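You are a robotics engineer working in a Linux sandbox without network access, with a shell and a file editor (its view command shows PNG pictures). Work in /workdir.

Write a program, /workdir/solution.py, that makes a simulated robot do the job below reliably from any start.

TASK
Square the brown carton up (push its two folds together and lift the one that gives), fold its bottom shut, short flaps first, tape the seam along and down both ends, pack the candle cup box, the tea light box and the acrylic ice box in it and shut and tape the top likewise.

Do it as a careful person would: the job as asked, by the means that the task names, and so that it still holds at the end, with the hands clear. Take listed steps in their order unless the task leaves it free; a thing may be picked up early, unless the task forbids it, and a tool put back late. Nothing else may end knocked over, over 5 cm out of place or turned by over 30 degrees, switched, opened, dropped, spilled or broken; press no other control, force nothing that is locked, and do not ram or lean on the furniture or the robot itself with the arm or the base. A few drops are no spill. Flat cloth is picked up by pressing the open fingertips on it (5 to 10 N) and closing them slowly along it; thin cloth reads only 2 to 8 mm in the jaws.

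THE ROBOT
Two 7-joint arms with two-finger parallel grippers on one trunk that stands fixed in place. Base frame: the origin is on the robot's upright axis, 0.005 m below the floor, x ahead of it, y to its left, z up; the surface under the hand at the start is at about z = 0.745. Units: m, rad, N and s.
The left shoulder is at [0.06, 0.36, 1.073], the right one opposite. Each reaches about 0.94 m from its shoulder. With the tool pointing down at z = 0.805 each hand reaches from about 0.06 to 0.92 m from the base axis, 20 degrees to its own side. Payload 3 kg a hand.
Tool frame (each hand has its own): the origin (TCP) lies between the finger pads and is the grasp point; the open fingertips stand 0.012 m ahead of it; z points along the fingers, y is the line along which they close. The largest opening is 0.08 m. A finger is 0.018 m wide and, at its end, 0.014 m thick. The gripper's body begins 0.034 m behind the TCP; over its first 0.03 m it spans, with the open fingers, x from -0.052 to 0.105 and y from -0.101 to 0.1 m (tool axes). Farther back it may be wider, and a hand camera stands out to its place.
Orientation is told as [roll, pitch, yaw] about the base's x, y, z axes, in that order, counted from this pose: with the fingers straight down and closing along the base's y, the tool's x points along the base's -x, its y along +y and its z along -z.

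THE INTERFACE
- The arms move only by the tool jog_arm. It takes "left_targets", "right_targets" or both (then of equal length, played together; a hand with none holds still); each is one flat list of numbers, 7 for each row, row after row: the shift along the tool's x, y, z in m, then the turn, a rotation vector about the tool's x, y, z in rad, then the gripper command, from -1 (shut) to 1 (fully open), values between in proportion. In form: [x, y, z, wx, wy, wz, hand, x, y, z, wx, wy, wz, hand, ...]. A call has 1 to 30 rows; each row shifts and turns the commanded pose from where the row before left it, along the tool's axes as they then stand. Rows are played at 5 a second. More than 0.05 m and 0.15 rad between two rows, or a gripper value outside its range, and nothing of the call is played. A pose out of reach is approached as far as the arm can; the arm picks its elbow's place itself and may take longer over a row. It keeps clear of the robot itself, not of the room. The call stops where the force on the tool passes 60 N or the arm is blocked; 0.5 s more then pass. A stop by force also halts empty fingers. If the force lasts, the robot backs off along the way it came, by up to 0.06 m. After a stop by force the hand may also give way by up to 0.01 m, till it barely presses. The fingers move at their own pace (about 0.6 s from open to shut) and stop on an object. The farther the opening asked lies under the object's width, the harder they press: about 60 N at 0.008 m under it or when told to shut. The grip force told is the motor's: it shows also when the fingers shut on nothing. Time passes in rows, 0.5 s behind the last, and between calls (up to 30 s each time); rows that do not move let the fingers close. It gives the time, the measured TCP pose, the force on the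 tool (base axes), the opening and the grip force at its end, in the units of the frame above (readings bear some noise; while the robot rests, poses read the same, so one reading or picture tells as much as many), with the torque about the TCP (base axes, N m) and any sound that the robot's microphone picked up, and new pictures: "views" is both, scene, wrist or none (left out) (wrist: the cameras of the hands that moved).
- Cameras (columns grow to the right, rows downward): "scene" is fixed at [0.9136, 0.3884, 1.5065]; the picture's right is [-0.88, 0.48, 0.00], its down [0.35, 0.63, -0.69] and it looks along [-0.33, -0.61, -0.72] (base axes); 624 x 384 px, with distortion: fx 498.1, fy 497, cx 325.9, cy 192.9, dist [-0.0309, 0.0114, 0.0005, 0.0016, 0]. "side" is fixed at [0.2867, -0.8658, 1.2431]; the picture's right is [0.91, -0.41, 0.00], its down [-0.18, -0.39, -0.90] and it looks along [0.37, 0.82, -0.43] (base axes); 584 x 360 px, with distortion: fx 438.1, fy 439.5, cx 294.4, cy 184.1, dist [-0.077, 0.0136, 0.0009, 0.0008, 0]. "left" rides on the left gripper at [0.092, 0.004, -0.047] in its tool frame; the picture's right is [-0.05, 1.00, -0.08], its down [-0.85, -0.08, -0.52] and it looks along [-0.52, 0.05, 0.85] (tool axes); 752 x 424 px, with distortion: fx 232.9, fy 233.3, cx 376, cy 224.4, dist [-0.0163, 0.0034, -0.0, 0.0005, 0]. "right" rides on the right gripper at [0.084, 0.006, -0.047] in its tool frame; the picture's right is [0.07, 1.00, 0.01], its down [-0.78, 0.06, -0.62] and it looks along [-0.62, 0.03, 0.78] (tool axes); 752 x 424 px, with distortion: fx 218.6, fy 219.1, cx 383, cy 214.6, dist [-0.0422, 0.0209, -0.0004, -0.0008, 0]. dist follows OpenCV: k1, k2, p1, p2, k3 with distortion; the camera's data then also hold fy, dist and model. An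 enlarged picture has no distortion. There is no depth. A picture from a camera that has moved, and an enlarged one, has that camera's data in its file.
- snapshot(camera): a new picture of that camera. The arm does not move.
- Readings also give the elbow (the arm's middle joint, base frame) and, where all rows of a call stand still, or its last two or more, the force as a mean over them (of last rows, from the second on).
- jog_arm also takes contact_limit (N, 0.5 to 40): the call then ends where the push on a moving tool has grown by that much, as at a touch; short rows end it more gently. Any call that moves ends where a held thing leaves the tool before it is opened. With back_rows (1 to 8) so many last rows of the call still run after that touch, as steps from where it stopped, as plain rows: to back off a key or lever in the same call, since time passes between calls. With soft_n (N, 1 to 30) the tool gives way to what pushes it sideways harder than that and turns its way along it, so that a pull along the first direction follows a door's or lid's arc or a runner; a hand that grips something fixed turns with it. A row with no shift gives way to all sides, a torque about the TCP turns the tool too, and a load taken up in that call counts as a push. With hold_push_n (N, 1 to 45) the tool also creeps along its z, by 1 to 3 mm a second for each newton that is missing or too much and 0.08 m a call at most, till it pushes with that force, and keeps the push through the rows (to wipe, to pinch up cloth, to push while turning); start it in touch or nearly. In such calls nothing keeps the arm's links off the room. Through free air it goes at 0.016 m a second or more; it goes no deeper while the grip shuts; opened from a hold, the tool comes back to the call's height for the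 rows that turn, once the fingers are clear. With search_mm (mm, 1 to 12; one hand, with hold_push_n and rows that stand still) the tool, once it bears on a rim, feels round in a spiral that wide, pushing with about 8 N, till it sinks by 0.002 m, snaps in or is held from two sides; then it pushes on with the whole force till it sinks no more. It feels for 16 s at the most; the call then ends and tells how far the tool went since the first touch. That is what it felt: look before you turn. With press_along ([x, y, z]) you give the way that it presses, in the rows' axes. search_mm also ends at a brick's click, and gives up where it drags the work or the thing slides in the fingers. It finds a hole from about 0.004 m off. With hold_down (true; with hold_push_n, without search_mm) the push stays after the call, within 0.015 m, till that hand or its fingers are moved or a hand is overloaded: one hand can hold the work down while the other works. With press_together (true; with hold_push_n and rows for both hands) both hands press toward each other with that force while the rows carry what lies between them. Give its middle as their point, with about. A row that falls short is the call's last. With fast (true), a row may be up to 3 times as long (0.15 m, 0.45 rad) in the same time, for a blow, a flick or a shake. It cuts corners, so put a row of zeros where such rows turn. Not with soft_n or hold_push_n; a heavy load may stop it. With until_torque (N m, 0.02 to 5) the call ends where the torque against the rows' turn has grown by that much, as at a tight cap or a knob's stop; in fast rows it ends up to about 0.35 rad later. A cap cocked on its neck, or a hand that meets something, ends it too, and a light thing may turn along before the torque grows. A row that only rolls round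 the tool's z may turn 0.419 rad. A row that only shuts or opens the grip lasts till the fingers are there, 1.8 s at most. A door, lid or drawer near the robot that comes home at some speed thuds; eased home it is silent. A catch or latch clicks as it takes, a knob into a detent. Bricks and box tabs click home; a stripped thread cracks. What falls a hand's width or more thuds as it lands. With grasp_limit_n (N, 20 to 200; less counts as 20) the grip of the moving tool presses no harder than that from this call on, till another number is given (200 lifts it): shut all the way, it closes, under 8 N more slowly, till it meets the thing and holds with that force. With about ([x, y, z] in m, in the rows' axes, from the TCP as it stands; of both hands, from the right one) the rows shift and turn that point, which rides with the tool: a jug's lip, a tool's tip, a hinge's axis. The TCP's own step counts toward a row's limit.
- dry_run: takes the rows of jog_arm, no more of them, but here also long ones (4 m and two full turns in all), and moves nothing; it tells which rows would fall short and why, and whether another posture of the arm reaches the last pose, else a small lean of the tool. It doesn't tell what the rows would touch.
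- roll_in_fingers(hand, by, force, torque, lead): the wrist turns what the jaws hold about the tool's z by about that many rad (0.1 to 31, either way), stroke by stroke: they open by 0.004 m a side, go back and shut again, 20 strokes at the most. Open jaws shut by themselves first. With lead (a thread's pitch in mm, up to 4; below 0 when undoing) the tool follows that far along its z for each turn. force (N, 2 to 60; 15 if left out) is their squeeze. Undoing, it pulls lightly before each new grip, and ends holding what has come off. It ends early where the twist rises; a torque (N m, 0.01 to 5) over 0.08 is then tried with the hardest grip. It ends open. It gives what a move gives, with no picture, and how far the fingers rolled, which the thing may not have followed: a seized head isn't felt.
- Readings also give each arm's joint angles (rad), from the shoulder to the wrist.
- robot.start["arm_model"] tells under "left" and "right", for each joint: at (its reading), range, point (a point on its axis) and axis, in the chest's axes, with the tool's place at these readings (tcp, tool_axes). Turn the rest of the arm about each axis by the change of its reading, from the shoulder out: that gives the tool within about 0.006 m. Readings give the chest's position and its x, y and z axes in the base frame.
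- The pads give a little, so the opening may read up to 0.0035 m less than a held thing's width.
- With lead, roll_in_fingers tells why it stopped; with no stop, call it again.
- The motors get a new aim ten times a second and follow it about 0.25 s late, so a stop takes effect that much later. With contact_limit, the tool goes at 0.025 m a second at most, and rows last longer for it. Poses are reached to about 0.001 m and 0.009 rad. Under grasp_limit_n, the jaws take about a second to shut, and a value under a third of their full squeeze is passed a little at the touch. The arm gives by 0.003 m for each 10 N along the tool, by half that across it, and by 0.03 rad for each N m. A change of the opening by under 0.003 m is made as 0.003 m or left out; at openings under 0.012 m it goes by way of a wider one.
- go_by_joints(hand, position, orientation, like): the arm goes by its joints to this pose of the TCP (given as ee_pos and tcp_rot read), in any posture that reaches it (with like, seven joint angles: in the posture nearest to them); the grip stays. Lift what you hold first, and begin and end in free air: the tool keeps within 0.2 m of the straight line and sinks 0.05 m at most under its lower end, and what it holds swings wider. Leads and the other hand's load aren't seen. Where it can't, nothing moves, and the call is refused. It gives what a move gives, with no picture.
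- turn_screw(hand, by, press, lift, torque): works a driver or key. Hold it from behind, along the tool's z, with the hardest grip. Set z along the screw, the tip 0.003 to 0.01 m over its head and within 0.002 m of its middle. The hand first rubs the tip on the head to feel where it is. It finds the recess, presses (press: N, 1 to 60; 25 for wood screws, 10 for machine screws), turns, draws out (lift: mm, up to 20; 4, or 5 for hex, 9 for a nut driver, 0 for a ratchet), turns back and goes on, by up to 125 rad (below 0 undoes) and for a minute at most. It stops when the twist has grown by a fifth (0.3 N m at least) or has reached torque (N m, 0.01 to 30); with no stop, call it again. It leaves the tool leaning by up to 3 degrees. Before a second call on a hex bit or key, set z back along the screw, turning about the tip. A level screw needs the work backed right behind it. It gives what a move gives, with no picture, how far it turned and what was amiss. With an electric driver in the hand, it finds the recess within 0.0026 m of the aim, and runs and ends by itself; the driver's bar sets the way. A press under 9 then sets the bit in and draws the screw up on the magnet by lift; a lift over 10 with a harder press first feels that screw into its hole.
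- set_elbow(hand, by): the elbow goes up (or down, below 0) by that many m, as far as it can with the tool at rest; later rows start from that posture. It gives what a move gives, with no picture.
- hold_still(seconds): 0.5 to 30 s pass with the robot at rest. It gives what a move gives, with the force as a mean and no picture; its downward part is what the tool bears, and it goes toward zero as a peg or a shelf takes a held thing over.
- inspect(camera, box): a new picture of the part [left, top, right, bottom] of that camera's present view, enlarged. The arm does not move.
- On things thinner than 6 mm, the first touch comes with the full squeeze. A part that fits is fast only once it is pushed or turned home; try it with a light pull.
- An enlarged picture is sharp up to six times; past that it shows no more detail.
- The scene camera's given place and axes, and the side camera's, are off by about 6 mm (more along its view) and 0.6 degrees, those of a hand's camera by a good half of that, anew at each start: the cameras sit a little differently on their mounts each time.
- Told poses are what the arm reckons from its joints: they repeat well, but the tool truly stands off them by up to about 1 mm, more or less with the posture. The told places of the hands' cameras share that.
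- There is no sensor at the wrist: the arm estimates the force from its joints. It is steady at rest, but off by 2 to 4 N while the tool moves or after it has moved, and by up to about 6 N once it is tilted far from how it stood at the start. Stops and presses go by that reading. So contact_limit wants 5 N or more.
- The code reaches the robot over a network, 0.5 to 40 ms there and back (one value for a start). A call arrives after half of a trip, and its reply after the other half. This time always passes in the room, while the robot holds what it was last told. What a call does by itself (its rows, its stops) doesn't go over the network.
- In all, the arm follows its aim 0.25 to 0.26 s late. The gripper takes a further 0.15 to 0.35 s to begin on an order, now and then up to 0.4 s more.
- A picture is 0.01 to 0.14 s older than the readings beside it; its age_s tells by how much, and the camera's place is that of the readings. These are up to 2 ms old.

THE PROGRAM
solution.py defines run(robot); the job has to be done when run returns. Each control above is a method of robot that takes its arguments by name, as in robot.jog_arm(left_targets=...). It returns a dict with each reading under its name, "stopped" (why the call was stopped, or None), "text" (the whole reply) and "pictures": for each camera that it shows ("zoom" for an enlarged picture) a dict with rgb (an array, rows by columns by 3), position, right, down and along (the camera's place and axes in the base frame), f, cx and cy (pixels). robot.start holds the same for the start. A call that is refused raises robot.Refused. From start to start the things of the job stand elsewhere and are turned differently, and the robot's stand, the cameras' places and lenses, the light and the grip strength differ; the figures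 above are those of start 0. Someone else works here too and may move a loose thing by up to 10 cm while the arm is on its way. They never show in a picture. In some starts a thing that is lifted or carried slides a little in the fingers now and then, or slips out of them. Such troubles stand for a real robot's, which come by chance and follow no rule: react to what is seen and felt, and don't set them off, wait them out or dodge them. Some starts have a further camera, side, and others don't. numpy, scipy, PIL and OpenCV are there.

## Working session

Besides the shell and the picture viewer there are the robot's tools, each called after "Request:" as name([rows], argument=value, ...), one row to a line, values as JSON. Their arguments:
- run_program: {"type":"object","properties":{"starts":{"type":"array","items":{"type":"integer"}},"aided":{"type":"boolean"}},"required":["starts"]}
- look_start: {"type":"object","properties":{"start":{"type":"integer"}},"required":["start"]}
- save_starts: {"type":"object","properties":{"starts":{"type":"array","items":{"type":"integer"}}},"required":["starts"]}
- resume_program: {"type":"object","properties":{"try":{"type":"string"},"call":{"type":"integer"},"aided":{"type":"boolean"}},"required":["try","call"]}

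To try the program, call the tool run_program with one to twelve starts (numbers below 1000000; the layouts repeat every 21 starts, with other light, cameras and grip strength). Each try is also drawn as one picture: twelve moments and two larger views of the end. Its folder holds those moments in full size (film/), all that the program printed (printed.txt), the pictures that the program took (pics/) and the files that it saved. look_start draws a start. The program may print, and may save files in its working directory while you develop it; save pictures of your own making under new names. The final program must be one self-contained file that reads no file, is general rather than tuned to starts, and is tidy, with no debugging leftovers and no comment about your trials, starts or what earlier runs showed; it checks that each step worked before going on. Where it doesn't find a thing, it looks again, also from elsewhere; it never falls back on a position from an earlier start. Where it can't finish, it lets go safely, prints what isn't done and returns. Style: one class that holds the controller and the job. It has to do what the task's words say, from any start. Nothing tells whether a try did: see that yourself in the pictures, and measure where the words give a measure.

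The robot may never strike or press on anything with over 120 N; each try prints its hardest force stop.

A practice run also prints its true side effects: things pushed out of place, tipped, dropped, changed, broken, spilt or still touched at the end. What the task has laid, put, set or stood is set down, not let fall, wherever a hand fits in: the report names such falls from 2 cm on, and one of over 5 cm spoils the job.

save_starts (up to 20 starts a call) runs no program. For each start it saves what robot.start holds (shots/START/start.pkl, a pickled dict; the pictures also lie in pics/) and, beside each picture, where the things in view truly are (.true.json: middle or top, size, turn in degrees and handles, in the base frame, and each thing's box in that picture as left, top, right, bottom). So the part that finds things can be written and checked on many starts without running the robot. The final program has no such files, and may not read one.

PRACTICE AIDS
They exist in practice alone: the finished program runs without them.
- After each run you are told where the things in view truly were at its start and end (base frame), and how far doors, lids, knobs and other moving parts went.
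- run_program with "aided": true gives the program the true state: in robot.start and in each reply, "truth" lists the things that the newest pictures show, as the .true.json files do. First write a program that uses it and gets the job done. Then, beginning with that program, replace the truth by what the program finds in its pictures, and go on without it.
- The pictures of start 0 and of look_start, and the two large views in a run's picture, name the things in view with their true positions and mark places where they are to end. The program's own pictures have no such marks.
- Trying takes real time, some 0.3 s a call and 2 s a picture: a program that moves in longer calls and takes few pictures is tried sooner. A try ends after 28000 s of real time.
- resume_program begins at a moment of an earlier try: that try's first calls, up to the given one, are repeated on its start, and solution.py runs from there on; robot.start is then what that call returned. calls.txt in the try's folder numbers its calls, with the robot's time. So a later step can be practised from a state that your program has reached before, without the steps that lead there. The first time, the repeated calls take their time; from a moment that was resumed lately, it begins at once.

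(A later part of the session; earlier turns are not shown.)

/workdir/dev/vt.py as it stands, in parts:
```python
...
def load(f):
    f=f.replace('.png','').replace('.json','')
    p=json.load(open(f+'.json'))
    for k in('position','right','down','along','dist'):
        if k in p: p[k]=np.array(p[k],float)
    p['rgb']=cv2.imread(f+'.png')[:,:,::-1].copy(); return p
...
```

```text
truly, at the end (base frame, m): brown carton middle [0.639, -0.043, 0.751], turned -63.0 degrees; candle cup box middle [0.43, 0.059, 0.77], turned -71.0 degrees; brown carton inside top [0.599, -0.064, 0.82], turned -63.0 degrees; tea light box middle [0.501, 0.238, 0.768], turned 143.0 degrees; acrylic ice box middle [0.615, 0.154, 0.769], turned 2.0 degrees; brown carton back bottom flap middle [0.625, -0.202, 0.76], turned to 0.0 degrees (shut 90.0, open 0.0); brown carton right bottom flap middle [0.641, -0.225, 0.754], turned to -0.0 degrees (shut 90.0, open 0.0); brown carton left wall middle [0.626, -0.019, 0.758], turned to 2.0 degrees (shut 90.0, open 0.0); brown carton back wall middle [0.701, -0.163, 0.76], turned to 178.0 degrees (shut 90.0, open 0.0); brown carton left top flap middle [0.698, 0.019, 0.758], turned to 0.0 degrees (shut 90.0, open 0.0); brown carton right wall middle [0.714, -0.188, 0.754], turned to 2.0 degrees (shut 90.0, open 0.0); brown carton front bottom flap middle [0.563, -0.082, 0.751], turned to 0.0 degrees (shut 90.0, open 0.0); brown carton left bottom flap middle [0.554, -0.056, 0.758], turned to 0.0 degrees (shut 90.0, open 0.0); brown carton front top flap middle [0.714, -0.004, 0.751], turned to 0.0 degrees (shut 90.0, open 0.0); brown carton back top flap middle [0.776, -0.124, 0.76], turned to 0.0 degrees (shut 90.0, open 0.0); brown carton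 right top flap middle [0.786, -0.15, 0.754], turned to -0.0 degrees (shut 90.0, open 0.0)
truly, parts that move: brown carton back bottom flap turns from 90 (shut) to 0 (open) degrees: 0 at the start, 0 to 0 on the way, 0 at the end; brown carton right bottom flap turns from 90 (shut) to 0 (open) degrees: -0 at the start, -0 to -0 on the way, -0 at the end; brown carton back wall turns from 90 (shut) to 0 (open) degrees: 178 at the start, 178 to 178 on the way, 178 at the end; brown carton right wall turns from 90 (shut) to 0 (open) degrees: 2 at the start, 2 to 2 on the way, 2 at the end; brown carton front bottom flap turns from 90 (shut) to 0 (open) degrees: 0 at the start, 0 to 0 on the way, 0 at the end; brown carton left bottom flap turns from 90 (shut) to 0 (open) degrees: 0 at the start, 0 to 0 on the way, 0 at the end; brown carton left wall turns from 90 (shut) to 0 (open) degrees: 2 at the start, 2 to 2 on the way, 2 at the end; brown carton back top flap turns from 90 (shut) to 0 (open) degrees: 0 at the start, 0 to 0 on the way, 0 at the end

start 6: the program ran to its end; ended at 15 s after 8 calls; force stops 0; side effects: none; picture: runs/051_start6/film.png
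truly, at the start (base frame, m): brown carton middle [0.605, -0.138, 0.734], turned -36.0 degrees; candle cup box middle [0.533, 0.09, 0.753], turned 37.0 degrees; brown carton inside top [0.579, -0.174, 0.803], turned -36.0 degrees; tea light box middle [0.478, -0.012, 0.751], turned 136.0 degrees; acrylic ice box middle [0.624, 0.16, 0.752], turned 144.0 degrees; brown carton front bottom flap middle [0.555, -0.206, 0.734], turned to 0.0 degrees (shut 90.0, open 0.0); brown carton left bottom flap middle [0.535, -0.187, 0.741], turned to 0.0 degrees (shut 90.0, open 0.0); brown carton back bottom flap middle [0.664, -0.286, 0.743], turned to 0.0 degrees (shut 90.0, open 0.0); brown carton right bottom flap middle [0.689, -0.299, 0.737], turned to -0.0 degrees (shut 90.0, open 0.0); brown carton left wall middle [0.583, -0.121, 0.741], turned to 2.0 degrees (shut 90.0, open 0.0); brown carton left top flap middle [0.631, -0.056, 0.741], turned to 0.0 degrees (shut 90.0, open 0.0); brown carton back wall middle [0.714, -0.217, 0.743], turned to 178.0 degrees (shut 90.0, open 0.0); brown carton front top flap middle [0.655, -0.069, 0.734], turned to 0.0 degrees (shut 90.0, open 0.0); brown carton right wall middle [0.737, -0.233, 0.737], turned to 2.0 degrees (shut 90.0, open 0.0); leaflet middle [0.9, 0.114, 0.865], turned -67.0 degrees; brown carton back top flap middle [0.765, -0.148, 0.743], turned to 0.0 degrees (shut 90.0, open 0.0)
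truly, at the end (base frame, m): candle cup box middle [0.533, 0.09, 0.753], turned 37.0 degrees; brown carton inside top [0.579, -0.174, 0.803], turned -36.0 degrees; tea light box middle [0.478, -0.012, 0.751], turned 136.0 degrees; acrylic ice box middle [0.624, 0.16, 0.752], turned 144.0 degrees; brown carton left bottom flap middle [0.535, -0.187, 0.741], turned to 0.0 degrees (shut 90.0, open 0.0); brown carton left wall middle [0.583, -0.121, 0.741], turned to 2.0 degrees (shut 90.0, open 0.0); brown carton front bottom flap middle [0.555, -0.206, 0.734], turned to 0.0 degrees (shut 90.0, open 0.0); brown carton back bottom flap middle [0.664, -0.286, 0.743], turned to 0.0 degrees (shut 90.0, open 0.0); brown carton back wall middle [0.714, -0.217, 0.743], turned to 178.0 degrees (shut 90.0, open 0.0); brown carton left top flap middle [0.631, -0.056, 0.741], turned to 0.0 degrees (shut 90.0, open 0.0); brown carton right bottom flap middle [0.689, -0.299, 0.737], turned to -0.0 degrees (shut 90.0, open 0.0); brown carton right wall middle [0.737, -0.233, 0.737], turned to 2.0 degrees (shut 90.0, open 0.0); brown carton front top flap middle [0.655, -0.069, 0.734], turned to 0.0 degrees (shut 90.0, open 0.0); brown carton back top flap middle [0.765, -0.148, 0.743], turned to 0.0 degrees (shut 90.0, open 0.0); leaflet middle [0.9, 0.114, 0.865], turned -67.0 degrees; brown carton right top flap middle [0.785, -0.168, 0.737], turned to -0.0 degrees (shut 90.0, open 0.0)
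truly, parts that move: brown carton front bottom flap turns from 90 (shut) to 0 (open) degrees: 0 at the start, 0 to 0 on the way, 0 at the end; brown carton left bottom flap turns from 90 (shut) to 0 (open) degrees: 0 at the start, 0 to 0 on the way, 0 at the end; brown carton back bottom flap turns from 90 (shut) to 0 (open) degrees: 0 at the start, 0 to 0 on the way, 0 at the end; brown carton right bottom flap turns from 90 (shut) to 0 (open) degrees: -0 at the start, -0 to -0 on the way, -0 at the end; brown carton left wall turns from 90 (shut) to 0 (open) degrees: 2 at the start, 2 to 2 on the way, 2 at the end; brown carton left top flap turns from 90 (shut) to 0 (open) degrees: 0 at the start, 0 to 0 on the way, 0 at the end; brown carton back wall turns from 90 (shut) to 0 (open) degrees: 178 at the start, 178 to 178 on the way, 178 at the end; brown carton front top flap turns from 90 (shut) to 0 (open) degrees: 0 at the start, 0 to 0 on the way, 0 at the end

start 7: the program ran to its end; ended at 15 s after 8 calls; force stops 0; side effects: none; picture: runs/051_start7/film.png
truly, at the start (base frame, m): brown carton middle [0.714, -0.282, 0.748], turned -66.0 degrees; candle cup box middle [0.505, -0.096, 0.767], turned 165.0 degrees; brown carton inside top [0.673, -0.299, 0.817], turned -66.0 degrees; tea light box middle [0.653, -0.095, 0.765], turned -59.0 degrees; acrylic ice box middle [0.788, -0.052, 0.766], turned 101.0 degrees; brown carton front bottom flap middle [0.636, -0.316, 0.748], turned to 0.0 degrees (shut 90.0, open 0.0); brown carton left bottom flap middle [0.628, -0.289, 0.754], turned to 0.0 degrees (shut 90.0, open 0.0); brown carton back bottom flap middle [0.689, -0.439, 0.757], turned to 0.0 degrees (shut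 90.0, open 0.0); brown carton right bottom flap middle [0.704, -0.463, 0.751], turned to -0.0 degrees (shut 90.0, open 0.0); brown carton left wall middle [0.703, -0.256, 0.754], turned to 2.0 degrees (shut 90.0, open 0.0); brown carton back wall middle [0.767, -0.405, 0.757], turned to 178.0 degrees (shut 90.0, open 0.0); brown carton right wall middle [0.778, -0.431, 0.751], turned to 2.0 degrees (shut 90.0, open 0.0); brown carton left top flap middle [0.777, -0.224, 0.754], turned to 0.0 degrees (shut 90.0, open 0.0); brown carton front top flap middle [0.792, -0.248, 0.748], turned to 0.0 degrees (shut 90.0, open 0.0); brown carton back top flap middle [0.845, -0.371, 0.757], turned to 0.0 degrees (shut 90.0, open 0.0); brown carton right top flap middle [0.853, -0.398, 0.751], turned to -0.0 degrees (shut 90.0, open 0.0)
truly, at the end (base frame, m): brown carton middle [0.714, -0.282, 0.748], turned -66.0 degrees; candle cup box middle [0.505, -0.096, 0.767], turned 165.0 degrees; brown carton inside top [0.673, -0.299, 0.817], turned -66.0 degrees; tea light box middle [0.653, -0.095, 0.765], turned -59.0 degrees; acrylic ice box middle [0.788, -0.052, 0.766], turned 101.0 degrees; brown carton left bottom flap middle [0.628, -0.289, 0.754], turned to 0.0 degrees (shut 90.0, open 0.0); brown carton left wall middle [0.703, -0.256, 0.754], turned to 2.0 degrees (shut 90.0, open 0.0); brown carton front bottom flap middle [0.636, -0.316, 0.748], turned to 0.0 degrees (shut 90.0, open 0.0); brown carton left top flap middle [0.777, -0.224, 0.754], turned to 0.0 degrees (shut 90.0, open 0.0); brown carton front top flap middle [0.792, -0.248, 0.748], turned to 0.0 degrees (shut 90.0, open 0.0)
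truly, parts that move: brown carton front bottom flap turns from 90 (shut) to 0 (open) degrees: 0 at the start, 0 to 0 on the way, 0 at the end; brown carton left bottom flap turns from 90 (shut) to 0 (open) degrees: 0 at the start, 0 to 0 on the way, 0 at the end; brown carton back bottom flap turns from 90 (shut) to 0 (open) degrees: 0 at the start, 0 to 0 on the way, 0 at the end; brown carton right bottom flap turns from 90 (shut) to 0 (open) degrees: -0 at the start, -0 to -0 on the way, -0 at the end; brown carton left wall turns from 90 (shut) to 0 (open) degrees: 2 at the start, 2 to 2 on the way, 2 at the end; brown carton back wall turns from 90 (shut) to 0 (open) degrees: 178 at the start, 178 to 178 on the way, 178 at the end; brown carton right wall turns from 90 (shut) to 0 (open) degrees: 2 at the start, 2 to 2 on the way, 2 at the end; brown carton left top flap turns from 90 (shut) to 0 (open) degrees: 0 at the start, 0 to 0 on the way, 0 at the end

start 8: the program ran to its end; ended at 16 s after 8 calls; force stops 0; side effects: none; picture: runs/051_start8/film.png
truly, at the start (base frame, m): brown carton middle [0.636, -0.215, 0.737], turned -44.0 degrees; candle cup box middle [0.482, -0.029, 0.756], turned -85.0 degrees; brown carton inside top [0.605, -0.247, 0.806], turned -44.0 degrees; tea light box middle [0.668, 0.028, 0.754], turned 157.0 degrees; acrylic ice box middle [0.658, 0.187, 0.755], turned -68.0 degrees; leaflet middle [0.952, 0.088, 0.867], turned -39.0 degrees; brown carton back bottom flap middle [0.674, -0.37, 0.745], turned to 0.0 degrees (shut 90.0, open 0.0); brown carton front bottom flap middle [0.577, -0.276, 0.737], turned to 0.0 degrees (shut 90.0, open 0.0); brown carton left bottom flap middle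 [0.56, -0.254, 0.743], turned to 0.0 degrees (shut 90.0, open 0.0); brown carton right bottom flap middle [0.697, -0.386, 0.739], turned to -0.0 degrees (shut 90.0, open 0.0); brown carton left top flap middle [0.673, -0.137, 0.743], turned to 0.0 degrees (shut 90.0, open 0.0); brown carton back wall middle [0.733, -0.309, 0.745], turned to 178.0 degrees (shut 90.0, open 0.0); brown carton left wall middle [0.616, -0.196, 0.743], turned to 2.0 degrees (shut 90.0, open 0.0); brown carton right wall middle [0.753, -0.328, 0.739], turned to 2.0 degrees (shut 90.0, open 0.0); brown carton front top flap middle [0.695, -0.154, 0.737], turned to 0.0 degrees (shut 90.0, open 0.0); brown carton back top flap middle [0.792, -0.247, 0.745], turned to 0.0 degrees (shut 90.0, open 0.0)
truly, at the end (base frame, m): brown carton middle [0.636, -0.215, 0.737], turned -44.0 degrees; candle cup box middle [0.482, -0.029, 0.756], turned -85.0 degrees; brown carton inside top [0.605, -0.247, 0.806], turned -44.0 degrees; tea light box middle [0.668, 0.028, 0.754], turned 157.0 degrees; acrylic ice box middle [0.658, 0.187, 0.755], turned -68.0 degrees; brown carton left wall middle [0.616, -0.196, 0.743], turned to 2.0 degrees (shut 90.0, open 0.0); brown carton left bottom flap middle [0.56, -0.254, 0.743], turned to 0.0 degrees (shut 90.0, open 0.0); brown carton left top flap middle [0.673, -0.137, 0.743], turned to 0.0 degrees (shut 90.0, open 0.0); brown carton front bottom flap middle [0.577, -0.276, 0.737], turned to 0.0 degrees (shut 90.0, open 0.0); brown carton front top flap middle [0.695, -0.154, 0.737], turned to 0.0 degrees (shut 90.0, open 0.0); brown carton back wall middle [0.733, -0.309, 0.745], turned to 178.0 degrees (shut 90.0, open 0.0); brown carton back bottom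 flap middle [0.674, -0.37, 0.745], turned to 0.0 degrees (shut 90.0, open 0.0); brown carton back top flap middle [0.792, -0.247, 0.745], turned to 0.0 degrees (shut 90.0, open 0.0); brown carton right wall middle [0.753, -0.328, 0.739], turned to 2.0 degrees (shut 90.0, open 0.0); brown carton right bottom flap middle [0.697, -0.386, 0.739], turned to -0.0 degrees (shut 90.0, open 0.0); brown carton right top flap middle [0.81, -0.269, 0.739], turned to -0.0 degrees (shut 90.0, open 0.0)
truly, parts that move: brown carton back bottom flap turns from 90 (shut) to 0 (open) degrees: 0 at the start, 0 to 0 on the way, 0 at the end; brown carton front bottom flap turns from 90 (shut) to 0 (open) degrees: 0 at the start, 0 to 0 on the way, 0 at the end; brown carton left bottom flap turns from 90 (shut) to 0 (open) degrees: 0 at the start, 0 to 0 on the way, 0 at the end; brown carton right bottom flap turns from 90 (shut) to 0 (open) degrees: -0 at the start, -0 to -0 on the way, -0 at the end; brown carton left top flap turns from 90 (shut) to 0 (open) degrees: 0 at the start, 0 to 0 on the way, 0 at the end; brown carton back wall turns from 90 (shut) to 0 (open) degrees: 178 at the start, 178 to 178 on the way, 178 at the end; brown carton left wall turns from 90 (shut) to 0 (open) degrees: 2 at the start, 2 to 2 on the way, 2 at the end; brown carton right wall turns from 90 (shut) to 0 (open) degrees: 2 at the start, 2 to 2 on the way, 2 at the end

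start 9: the program ran to its end; ended at 15 s after 8 calls; force stops 0; side effects: none; picture: runs/051_start9/film.png
truly, at the start (base frame, m): brown carton middle [0.708, -0.217, 0.737], turned -78.0 degrees; candle cup box middle [0.46, -0.111, 0.756], turned 132.0 degrees; brown carton inside top [0.665, -0.226, 0.806], turned -78.0 degrees; tea light box middle [0.517, -0.03, 0.754], turned -67.0 degrees; acrylic ice box middle [0.641, 0.012, 0.755], turned -65.0 degrees; brown carton front bottom flap middle [0.625, -0.234, 0.737], turned to 0.0 degrees (shut 90.0, open 0.0); brown carton back bottom flap middle [0.652, -0.366, 0.745], turned to 0.0 degrees (shut 90.0, open 0.0); brown carton left bottom flap middle [0.623, -0.206, 0.743], turned to 0.0 degrees (shut 90.0, open 0.0); brown carton right bottom flap middle [0.661, -0.392, 0.739], turned to -0.0 degrees (shut 90.0, open 0.0); leaflet middle [0.935, 0.012, 0.868], turned -41.0 degrees; brown carton left wall middle [0.703, -0.19, 0.743], turned to 2.0 degrees (shut 90.0, open 0.0); brown carton back wall middle [0.735, -0.349, 0.745], turned to 178.0 degrees (shut 90.0, open 0.0); brown carton right wall middle [0.741, -0.376, 0.739], turned to 2.0 degrees (shut 90.0, open 0.0); brown carton left top flap middle [0.782, -0.173, 0.743], turned to 0.0 degrees (shut 90.0, open 0.0)
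truly, at the end (base frame, m): brown carton middle [0.708, -0.217, 0.737], turned -78.0 degrees; candle cup box middle [0.46, -0.111, 0.756], turned 132.0 degrees; brown carton inside top [0.665, -0.226, 0.806], turned -78.0 degrees; tea light box middle [0.517, -0.03, 0.754], turned -67.0 degrees; acrylic ice box middle [0.641, 0.012, 0.755], turned -65.0 degrees; brown carton left bottom flap middle [0.623, -0.206, 0.743], turned to 0.0 degrees (shut 90.0, open 0.0); brown carton front bottom flap middle [0.625, -0.234, 0.737], turned to 0.0 degrees (shut 90.0, open 0.0); brown carton left wall middle [0.703, -0.19, 0.743], turned to 2.0 degrees (shut 90.0, open 0.0); brown carton back bottom flap middle [0.652, -0.366, 0.745], turned to 0.0 degrees (shut 90.0, open 0.0); brown carton left top flap middle [0.782, -0.173, 0.743], turned to 0.0 degrees (shut 90.0, open 0.0); brown carton back wall middle [0.735, -0.349, 0.745], turned to 178.0 degrees (shut 90.0, open 0.0); brown carton front top flap middle [0.792, -0.2, 0.737], turned to 0.0 degrees (shut 90.0, open 0.0); brown carton right bottom flap middle [0.661, -0.392, 0.739], turned to -0.0 degrees (shut 90.0, open 0.0)
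truly, parts that move: brown carton front bottom flap turns from 90 (shut) to 0 (open) degrees: 0 at the start, 0 to 0 on the way, 0 at the end; brown carton back bottom flap turns from 90 (shut) to 0 (open) degrees: 0 at the start, 0 to 0 on the way, 0 at the end; brown carton left bottom flap turns from 90 (shut) to 0 (open) degrees: 0 at the start, 0 to 0 on the way, 0 at the end; brown carton right bottom flap turns from 90 (shut) to 0 (open) degrees: -0 at the start, -0 to -0 on the way, -0 at the end; brown carton left wall turns from 90 (shut) to 0 (open) degrees: 2 at the start, 2 to 2 on the way, 2 at the end; brown carton back wall turns from 90 (shut) to 0 (open) degrees: 178 at the start, 178 to 178 on the way, 178 at the end; brown carton right wall turns from 90 (shut) to 0 (open) degrees: 2 at the start, 2 to 2 on the way, 2 at the end; brown carton left top flap turns from 90 (shut) to 0 (open) degrees: 0 at the start, 0 to 0 on the way, 0 at the end

start 10: the program ran to its end; ended at 17 s after 8 calls; force stops 0; side effects: none; picture: runs/051_start10/film.png
truly, at the start (base frame, m): brown carton middle [0.656, 0.088, 0.733], turned 64.0 degrees; candle cup box middle [0.524, 0.375, 0.752], turned -117.0 degrees; brown carton inside top [0.696, 0.068, 0.802], turned 64.0 degrees; tea light box middle [0.417, 0.244, 0.75], turned -151.0 degrees; acrylic ice box middle [0.386, 0.137, 0.751], turned -33.0 degrees; brown carton back top flap middle [0.639, 0.247, 0.742], turned to 0.0 degrees (shut 90.0, open 0.0); brown carton back wall middle [0.716, 0.209, 0.742], turned to 178.0 degrees (shut 90.0, open 0.0); brown carton left wall middle [0.644, 0.063, 0.739], turned to 2.0 degrees (shut 90.0, open 0.0); brown carton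 left top flap middle [0.571, 0.099, 0.739], turned to 0.0 degrees (shut 90.0, open 0.0); brown carton left bottom flap middle [0.717, 0.027, 0.739], turned to 0.0 degrees (shut 90.0, open 0.0); brown carton front top flap middle [0.58, 0.125, 0.733], turned to 0.0 degrees (shut 90.0, open 0.0); brown carton front bottom flap middle [0.733, 0.05, 0.733], turned to 0.0 degrees (shut 90.0, open 0.0); brown carton right bottom flap middle [0.801, 0.198, 0.735], turned to -0.0 degrees (shut 90.0, open 0.0); leaflet middle [0.924, 0.389, 0.864], turned -19.0 degrees; brown carton back bottom flap middle [0.792, 0.172, 0.742], turned to 0.0 degrees (shut 90.0, open 0.0)
truly, at the end (base frame, m): brown carton middle [0.656, 0.088, 0.733], turned 64.0 degrees; candle cup box middle [0.524, 0.375, 0.752], turned -117.0 degrees; brown carton inside top [0.696, 0.068, 0.802], turned 64.0 degrees; tea light box middle [0.417, 0.244, 0.75], turned -151.0 degrees; acrylic ice box middle [0.386, 0.137, 0.751], turned -33.0 degrees; brown carton left top flap middle [0.571, 0.099, 0.739], turned to 0.0 degrees (shut 90.0, open 0.0); brown carton left wall middle [0.644, 0.063, 0.739], turned to 2.0 degrees (shut 90.0, open 0.0); brown carton front top flap middle [0.58, 0.125, 0.733], turned to 0.0 degrees (shut 90.0, open 0.0); brown carton left bottom flap middle [0.717, 0.027, 0.739], turned to 0.0 degrees (shut 90.0, open 0.0); brown carton front bottom flap middle [0.733, 0.05, 0.733], turned to 0.0 degrees (shut 90.0, open 0.0); brown carton back top flap middle [0.639, 0.247, 0.742], turned to 0.0 degrees (shut 90.0, open 0.0); brown carton back wall middle [0.716, 0.209, 0.742], turned to 178.0 degrees (shut 90.0, open 0.0); brown carton back bottom flap middle [0.792,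 0.172, 0.742], turned to 0.0 degrees (shut 90.0, open 0.0)
truly, parts that move: brown carton back top flap turns from 90 (shut) to 0 (open) degrees: 0 at the start, 0 to 0 on the way, 0 at the end; brown carton back wall turns from 90 (shut) to 0 (open) degrees: 178 at the start, 178 to 178 on the way, 178 at the end; brown carton left wall turns from 90 (shut) to 0 (open) degrees: 2 at the start, 2 to 2 on the way, 2 at the end; brown carton left top flap turns from 90 (shut) to 0 (open) degrees: 0 at the start, 0 to 0 on the way, 0 at the end; brown carton left bottom flap turns from 90 (shut) to 0 (open) degrees: 0 at the start, 0 to 0 on the way, 0 at the end; brown carton front top flap turns from 90 (shut) to 0 (open) degrees: 0 at the start, 0 to 0 on the way, 0 at the end; brown carton front bottom flap turns from 90 (shut) to 0 (open) degrees: 0 at the start, 0 to 0 on the way, 0 at the end; brown carton right bottom flap turns from 90 (shut) to 0 (open) degrees: -0 at the start, -0 to -0 on the way, -0 at the end
```

```bash
cd /workdir && mkdir -p data && for k in 0 1 2 3 4 5 6 7 8 9 10; do cp runs/051_start$k/survey.pkl data/s$k.pkl; done; ls -la data | head -4; python3 - <<'E'
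import pickle,numpy as np,cv2
for k in range(11):
    d=pickle.load(open('data/s%d.pkl'%k,'rb')); T=d['truth']
    print(k,[(n,t['centre'][:2],t['yaw']) for n,t in T.items() if 'brown' not in n and 'box' not in n])
d=pickle.load(open('data/s8.pkl','rb'))
ims=[cv2.resize(v['rgb'][:,:,::-1],None,fx=0.6,fy=0.6,interpolation=cv2.INTER_AREA) for v in d['views']]
cv2.imwrite('tmp/a.png',np.vstack([np.hstack(ims[i:i+2]) for i in range(0,8,2)]))
E
```

```text
total 117572
drwxr-xr-x  2 agent agent     4096 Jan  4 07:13 .
drwxr-xr-x 11 agent agent     4096 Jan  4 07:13 ..
-rw-r--r--  1 agent agent 10943554 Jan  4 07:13 s0.pkl
0 [('red tape gun', [0.661, -0.464], 61.0), ('leaflet', [0.941, -0.243], -88.0)]
1 [('red tape gun', [0.855, -0.512], 10.0)]
2 []
3 [('red tape gun', [0.831, -0.341], 7.0), ('leaflet', [0.879, 0.177], -68.0)]
4 []
5 [('leaflet', [0.963, 0.187], -47.0), ('red tape gun', [0.9, -0.262], 88.0)]
6 [('leaflet', [0.9, 0.114], -67.0), ('red tape gun', [0.919, -0.402], 85.0)]
7 []
8 [('leaflet', [0.952, 0.088], -39.0)]
9 [('leaflet', [0.935, 0.012], -41.0)]
10 [('leaflet', [0.924, 0.389], -19.0), ('red tape gun', [0.919, -0.004], 67.0)]
```

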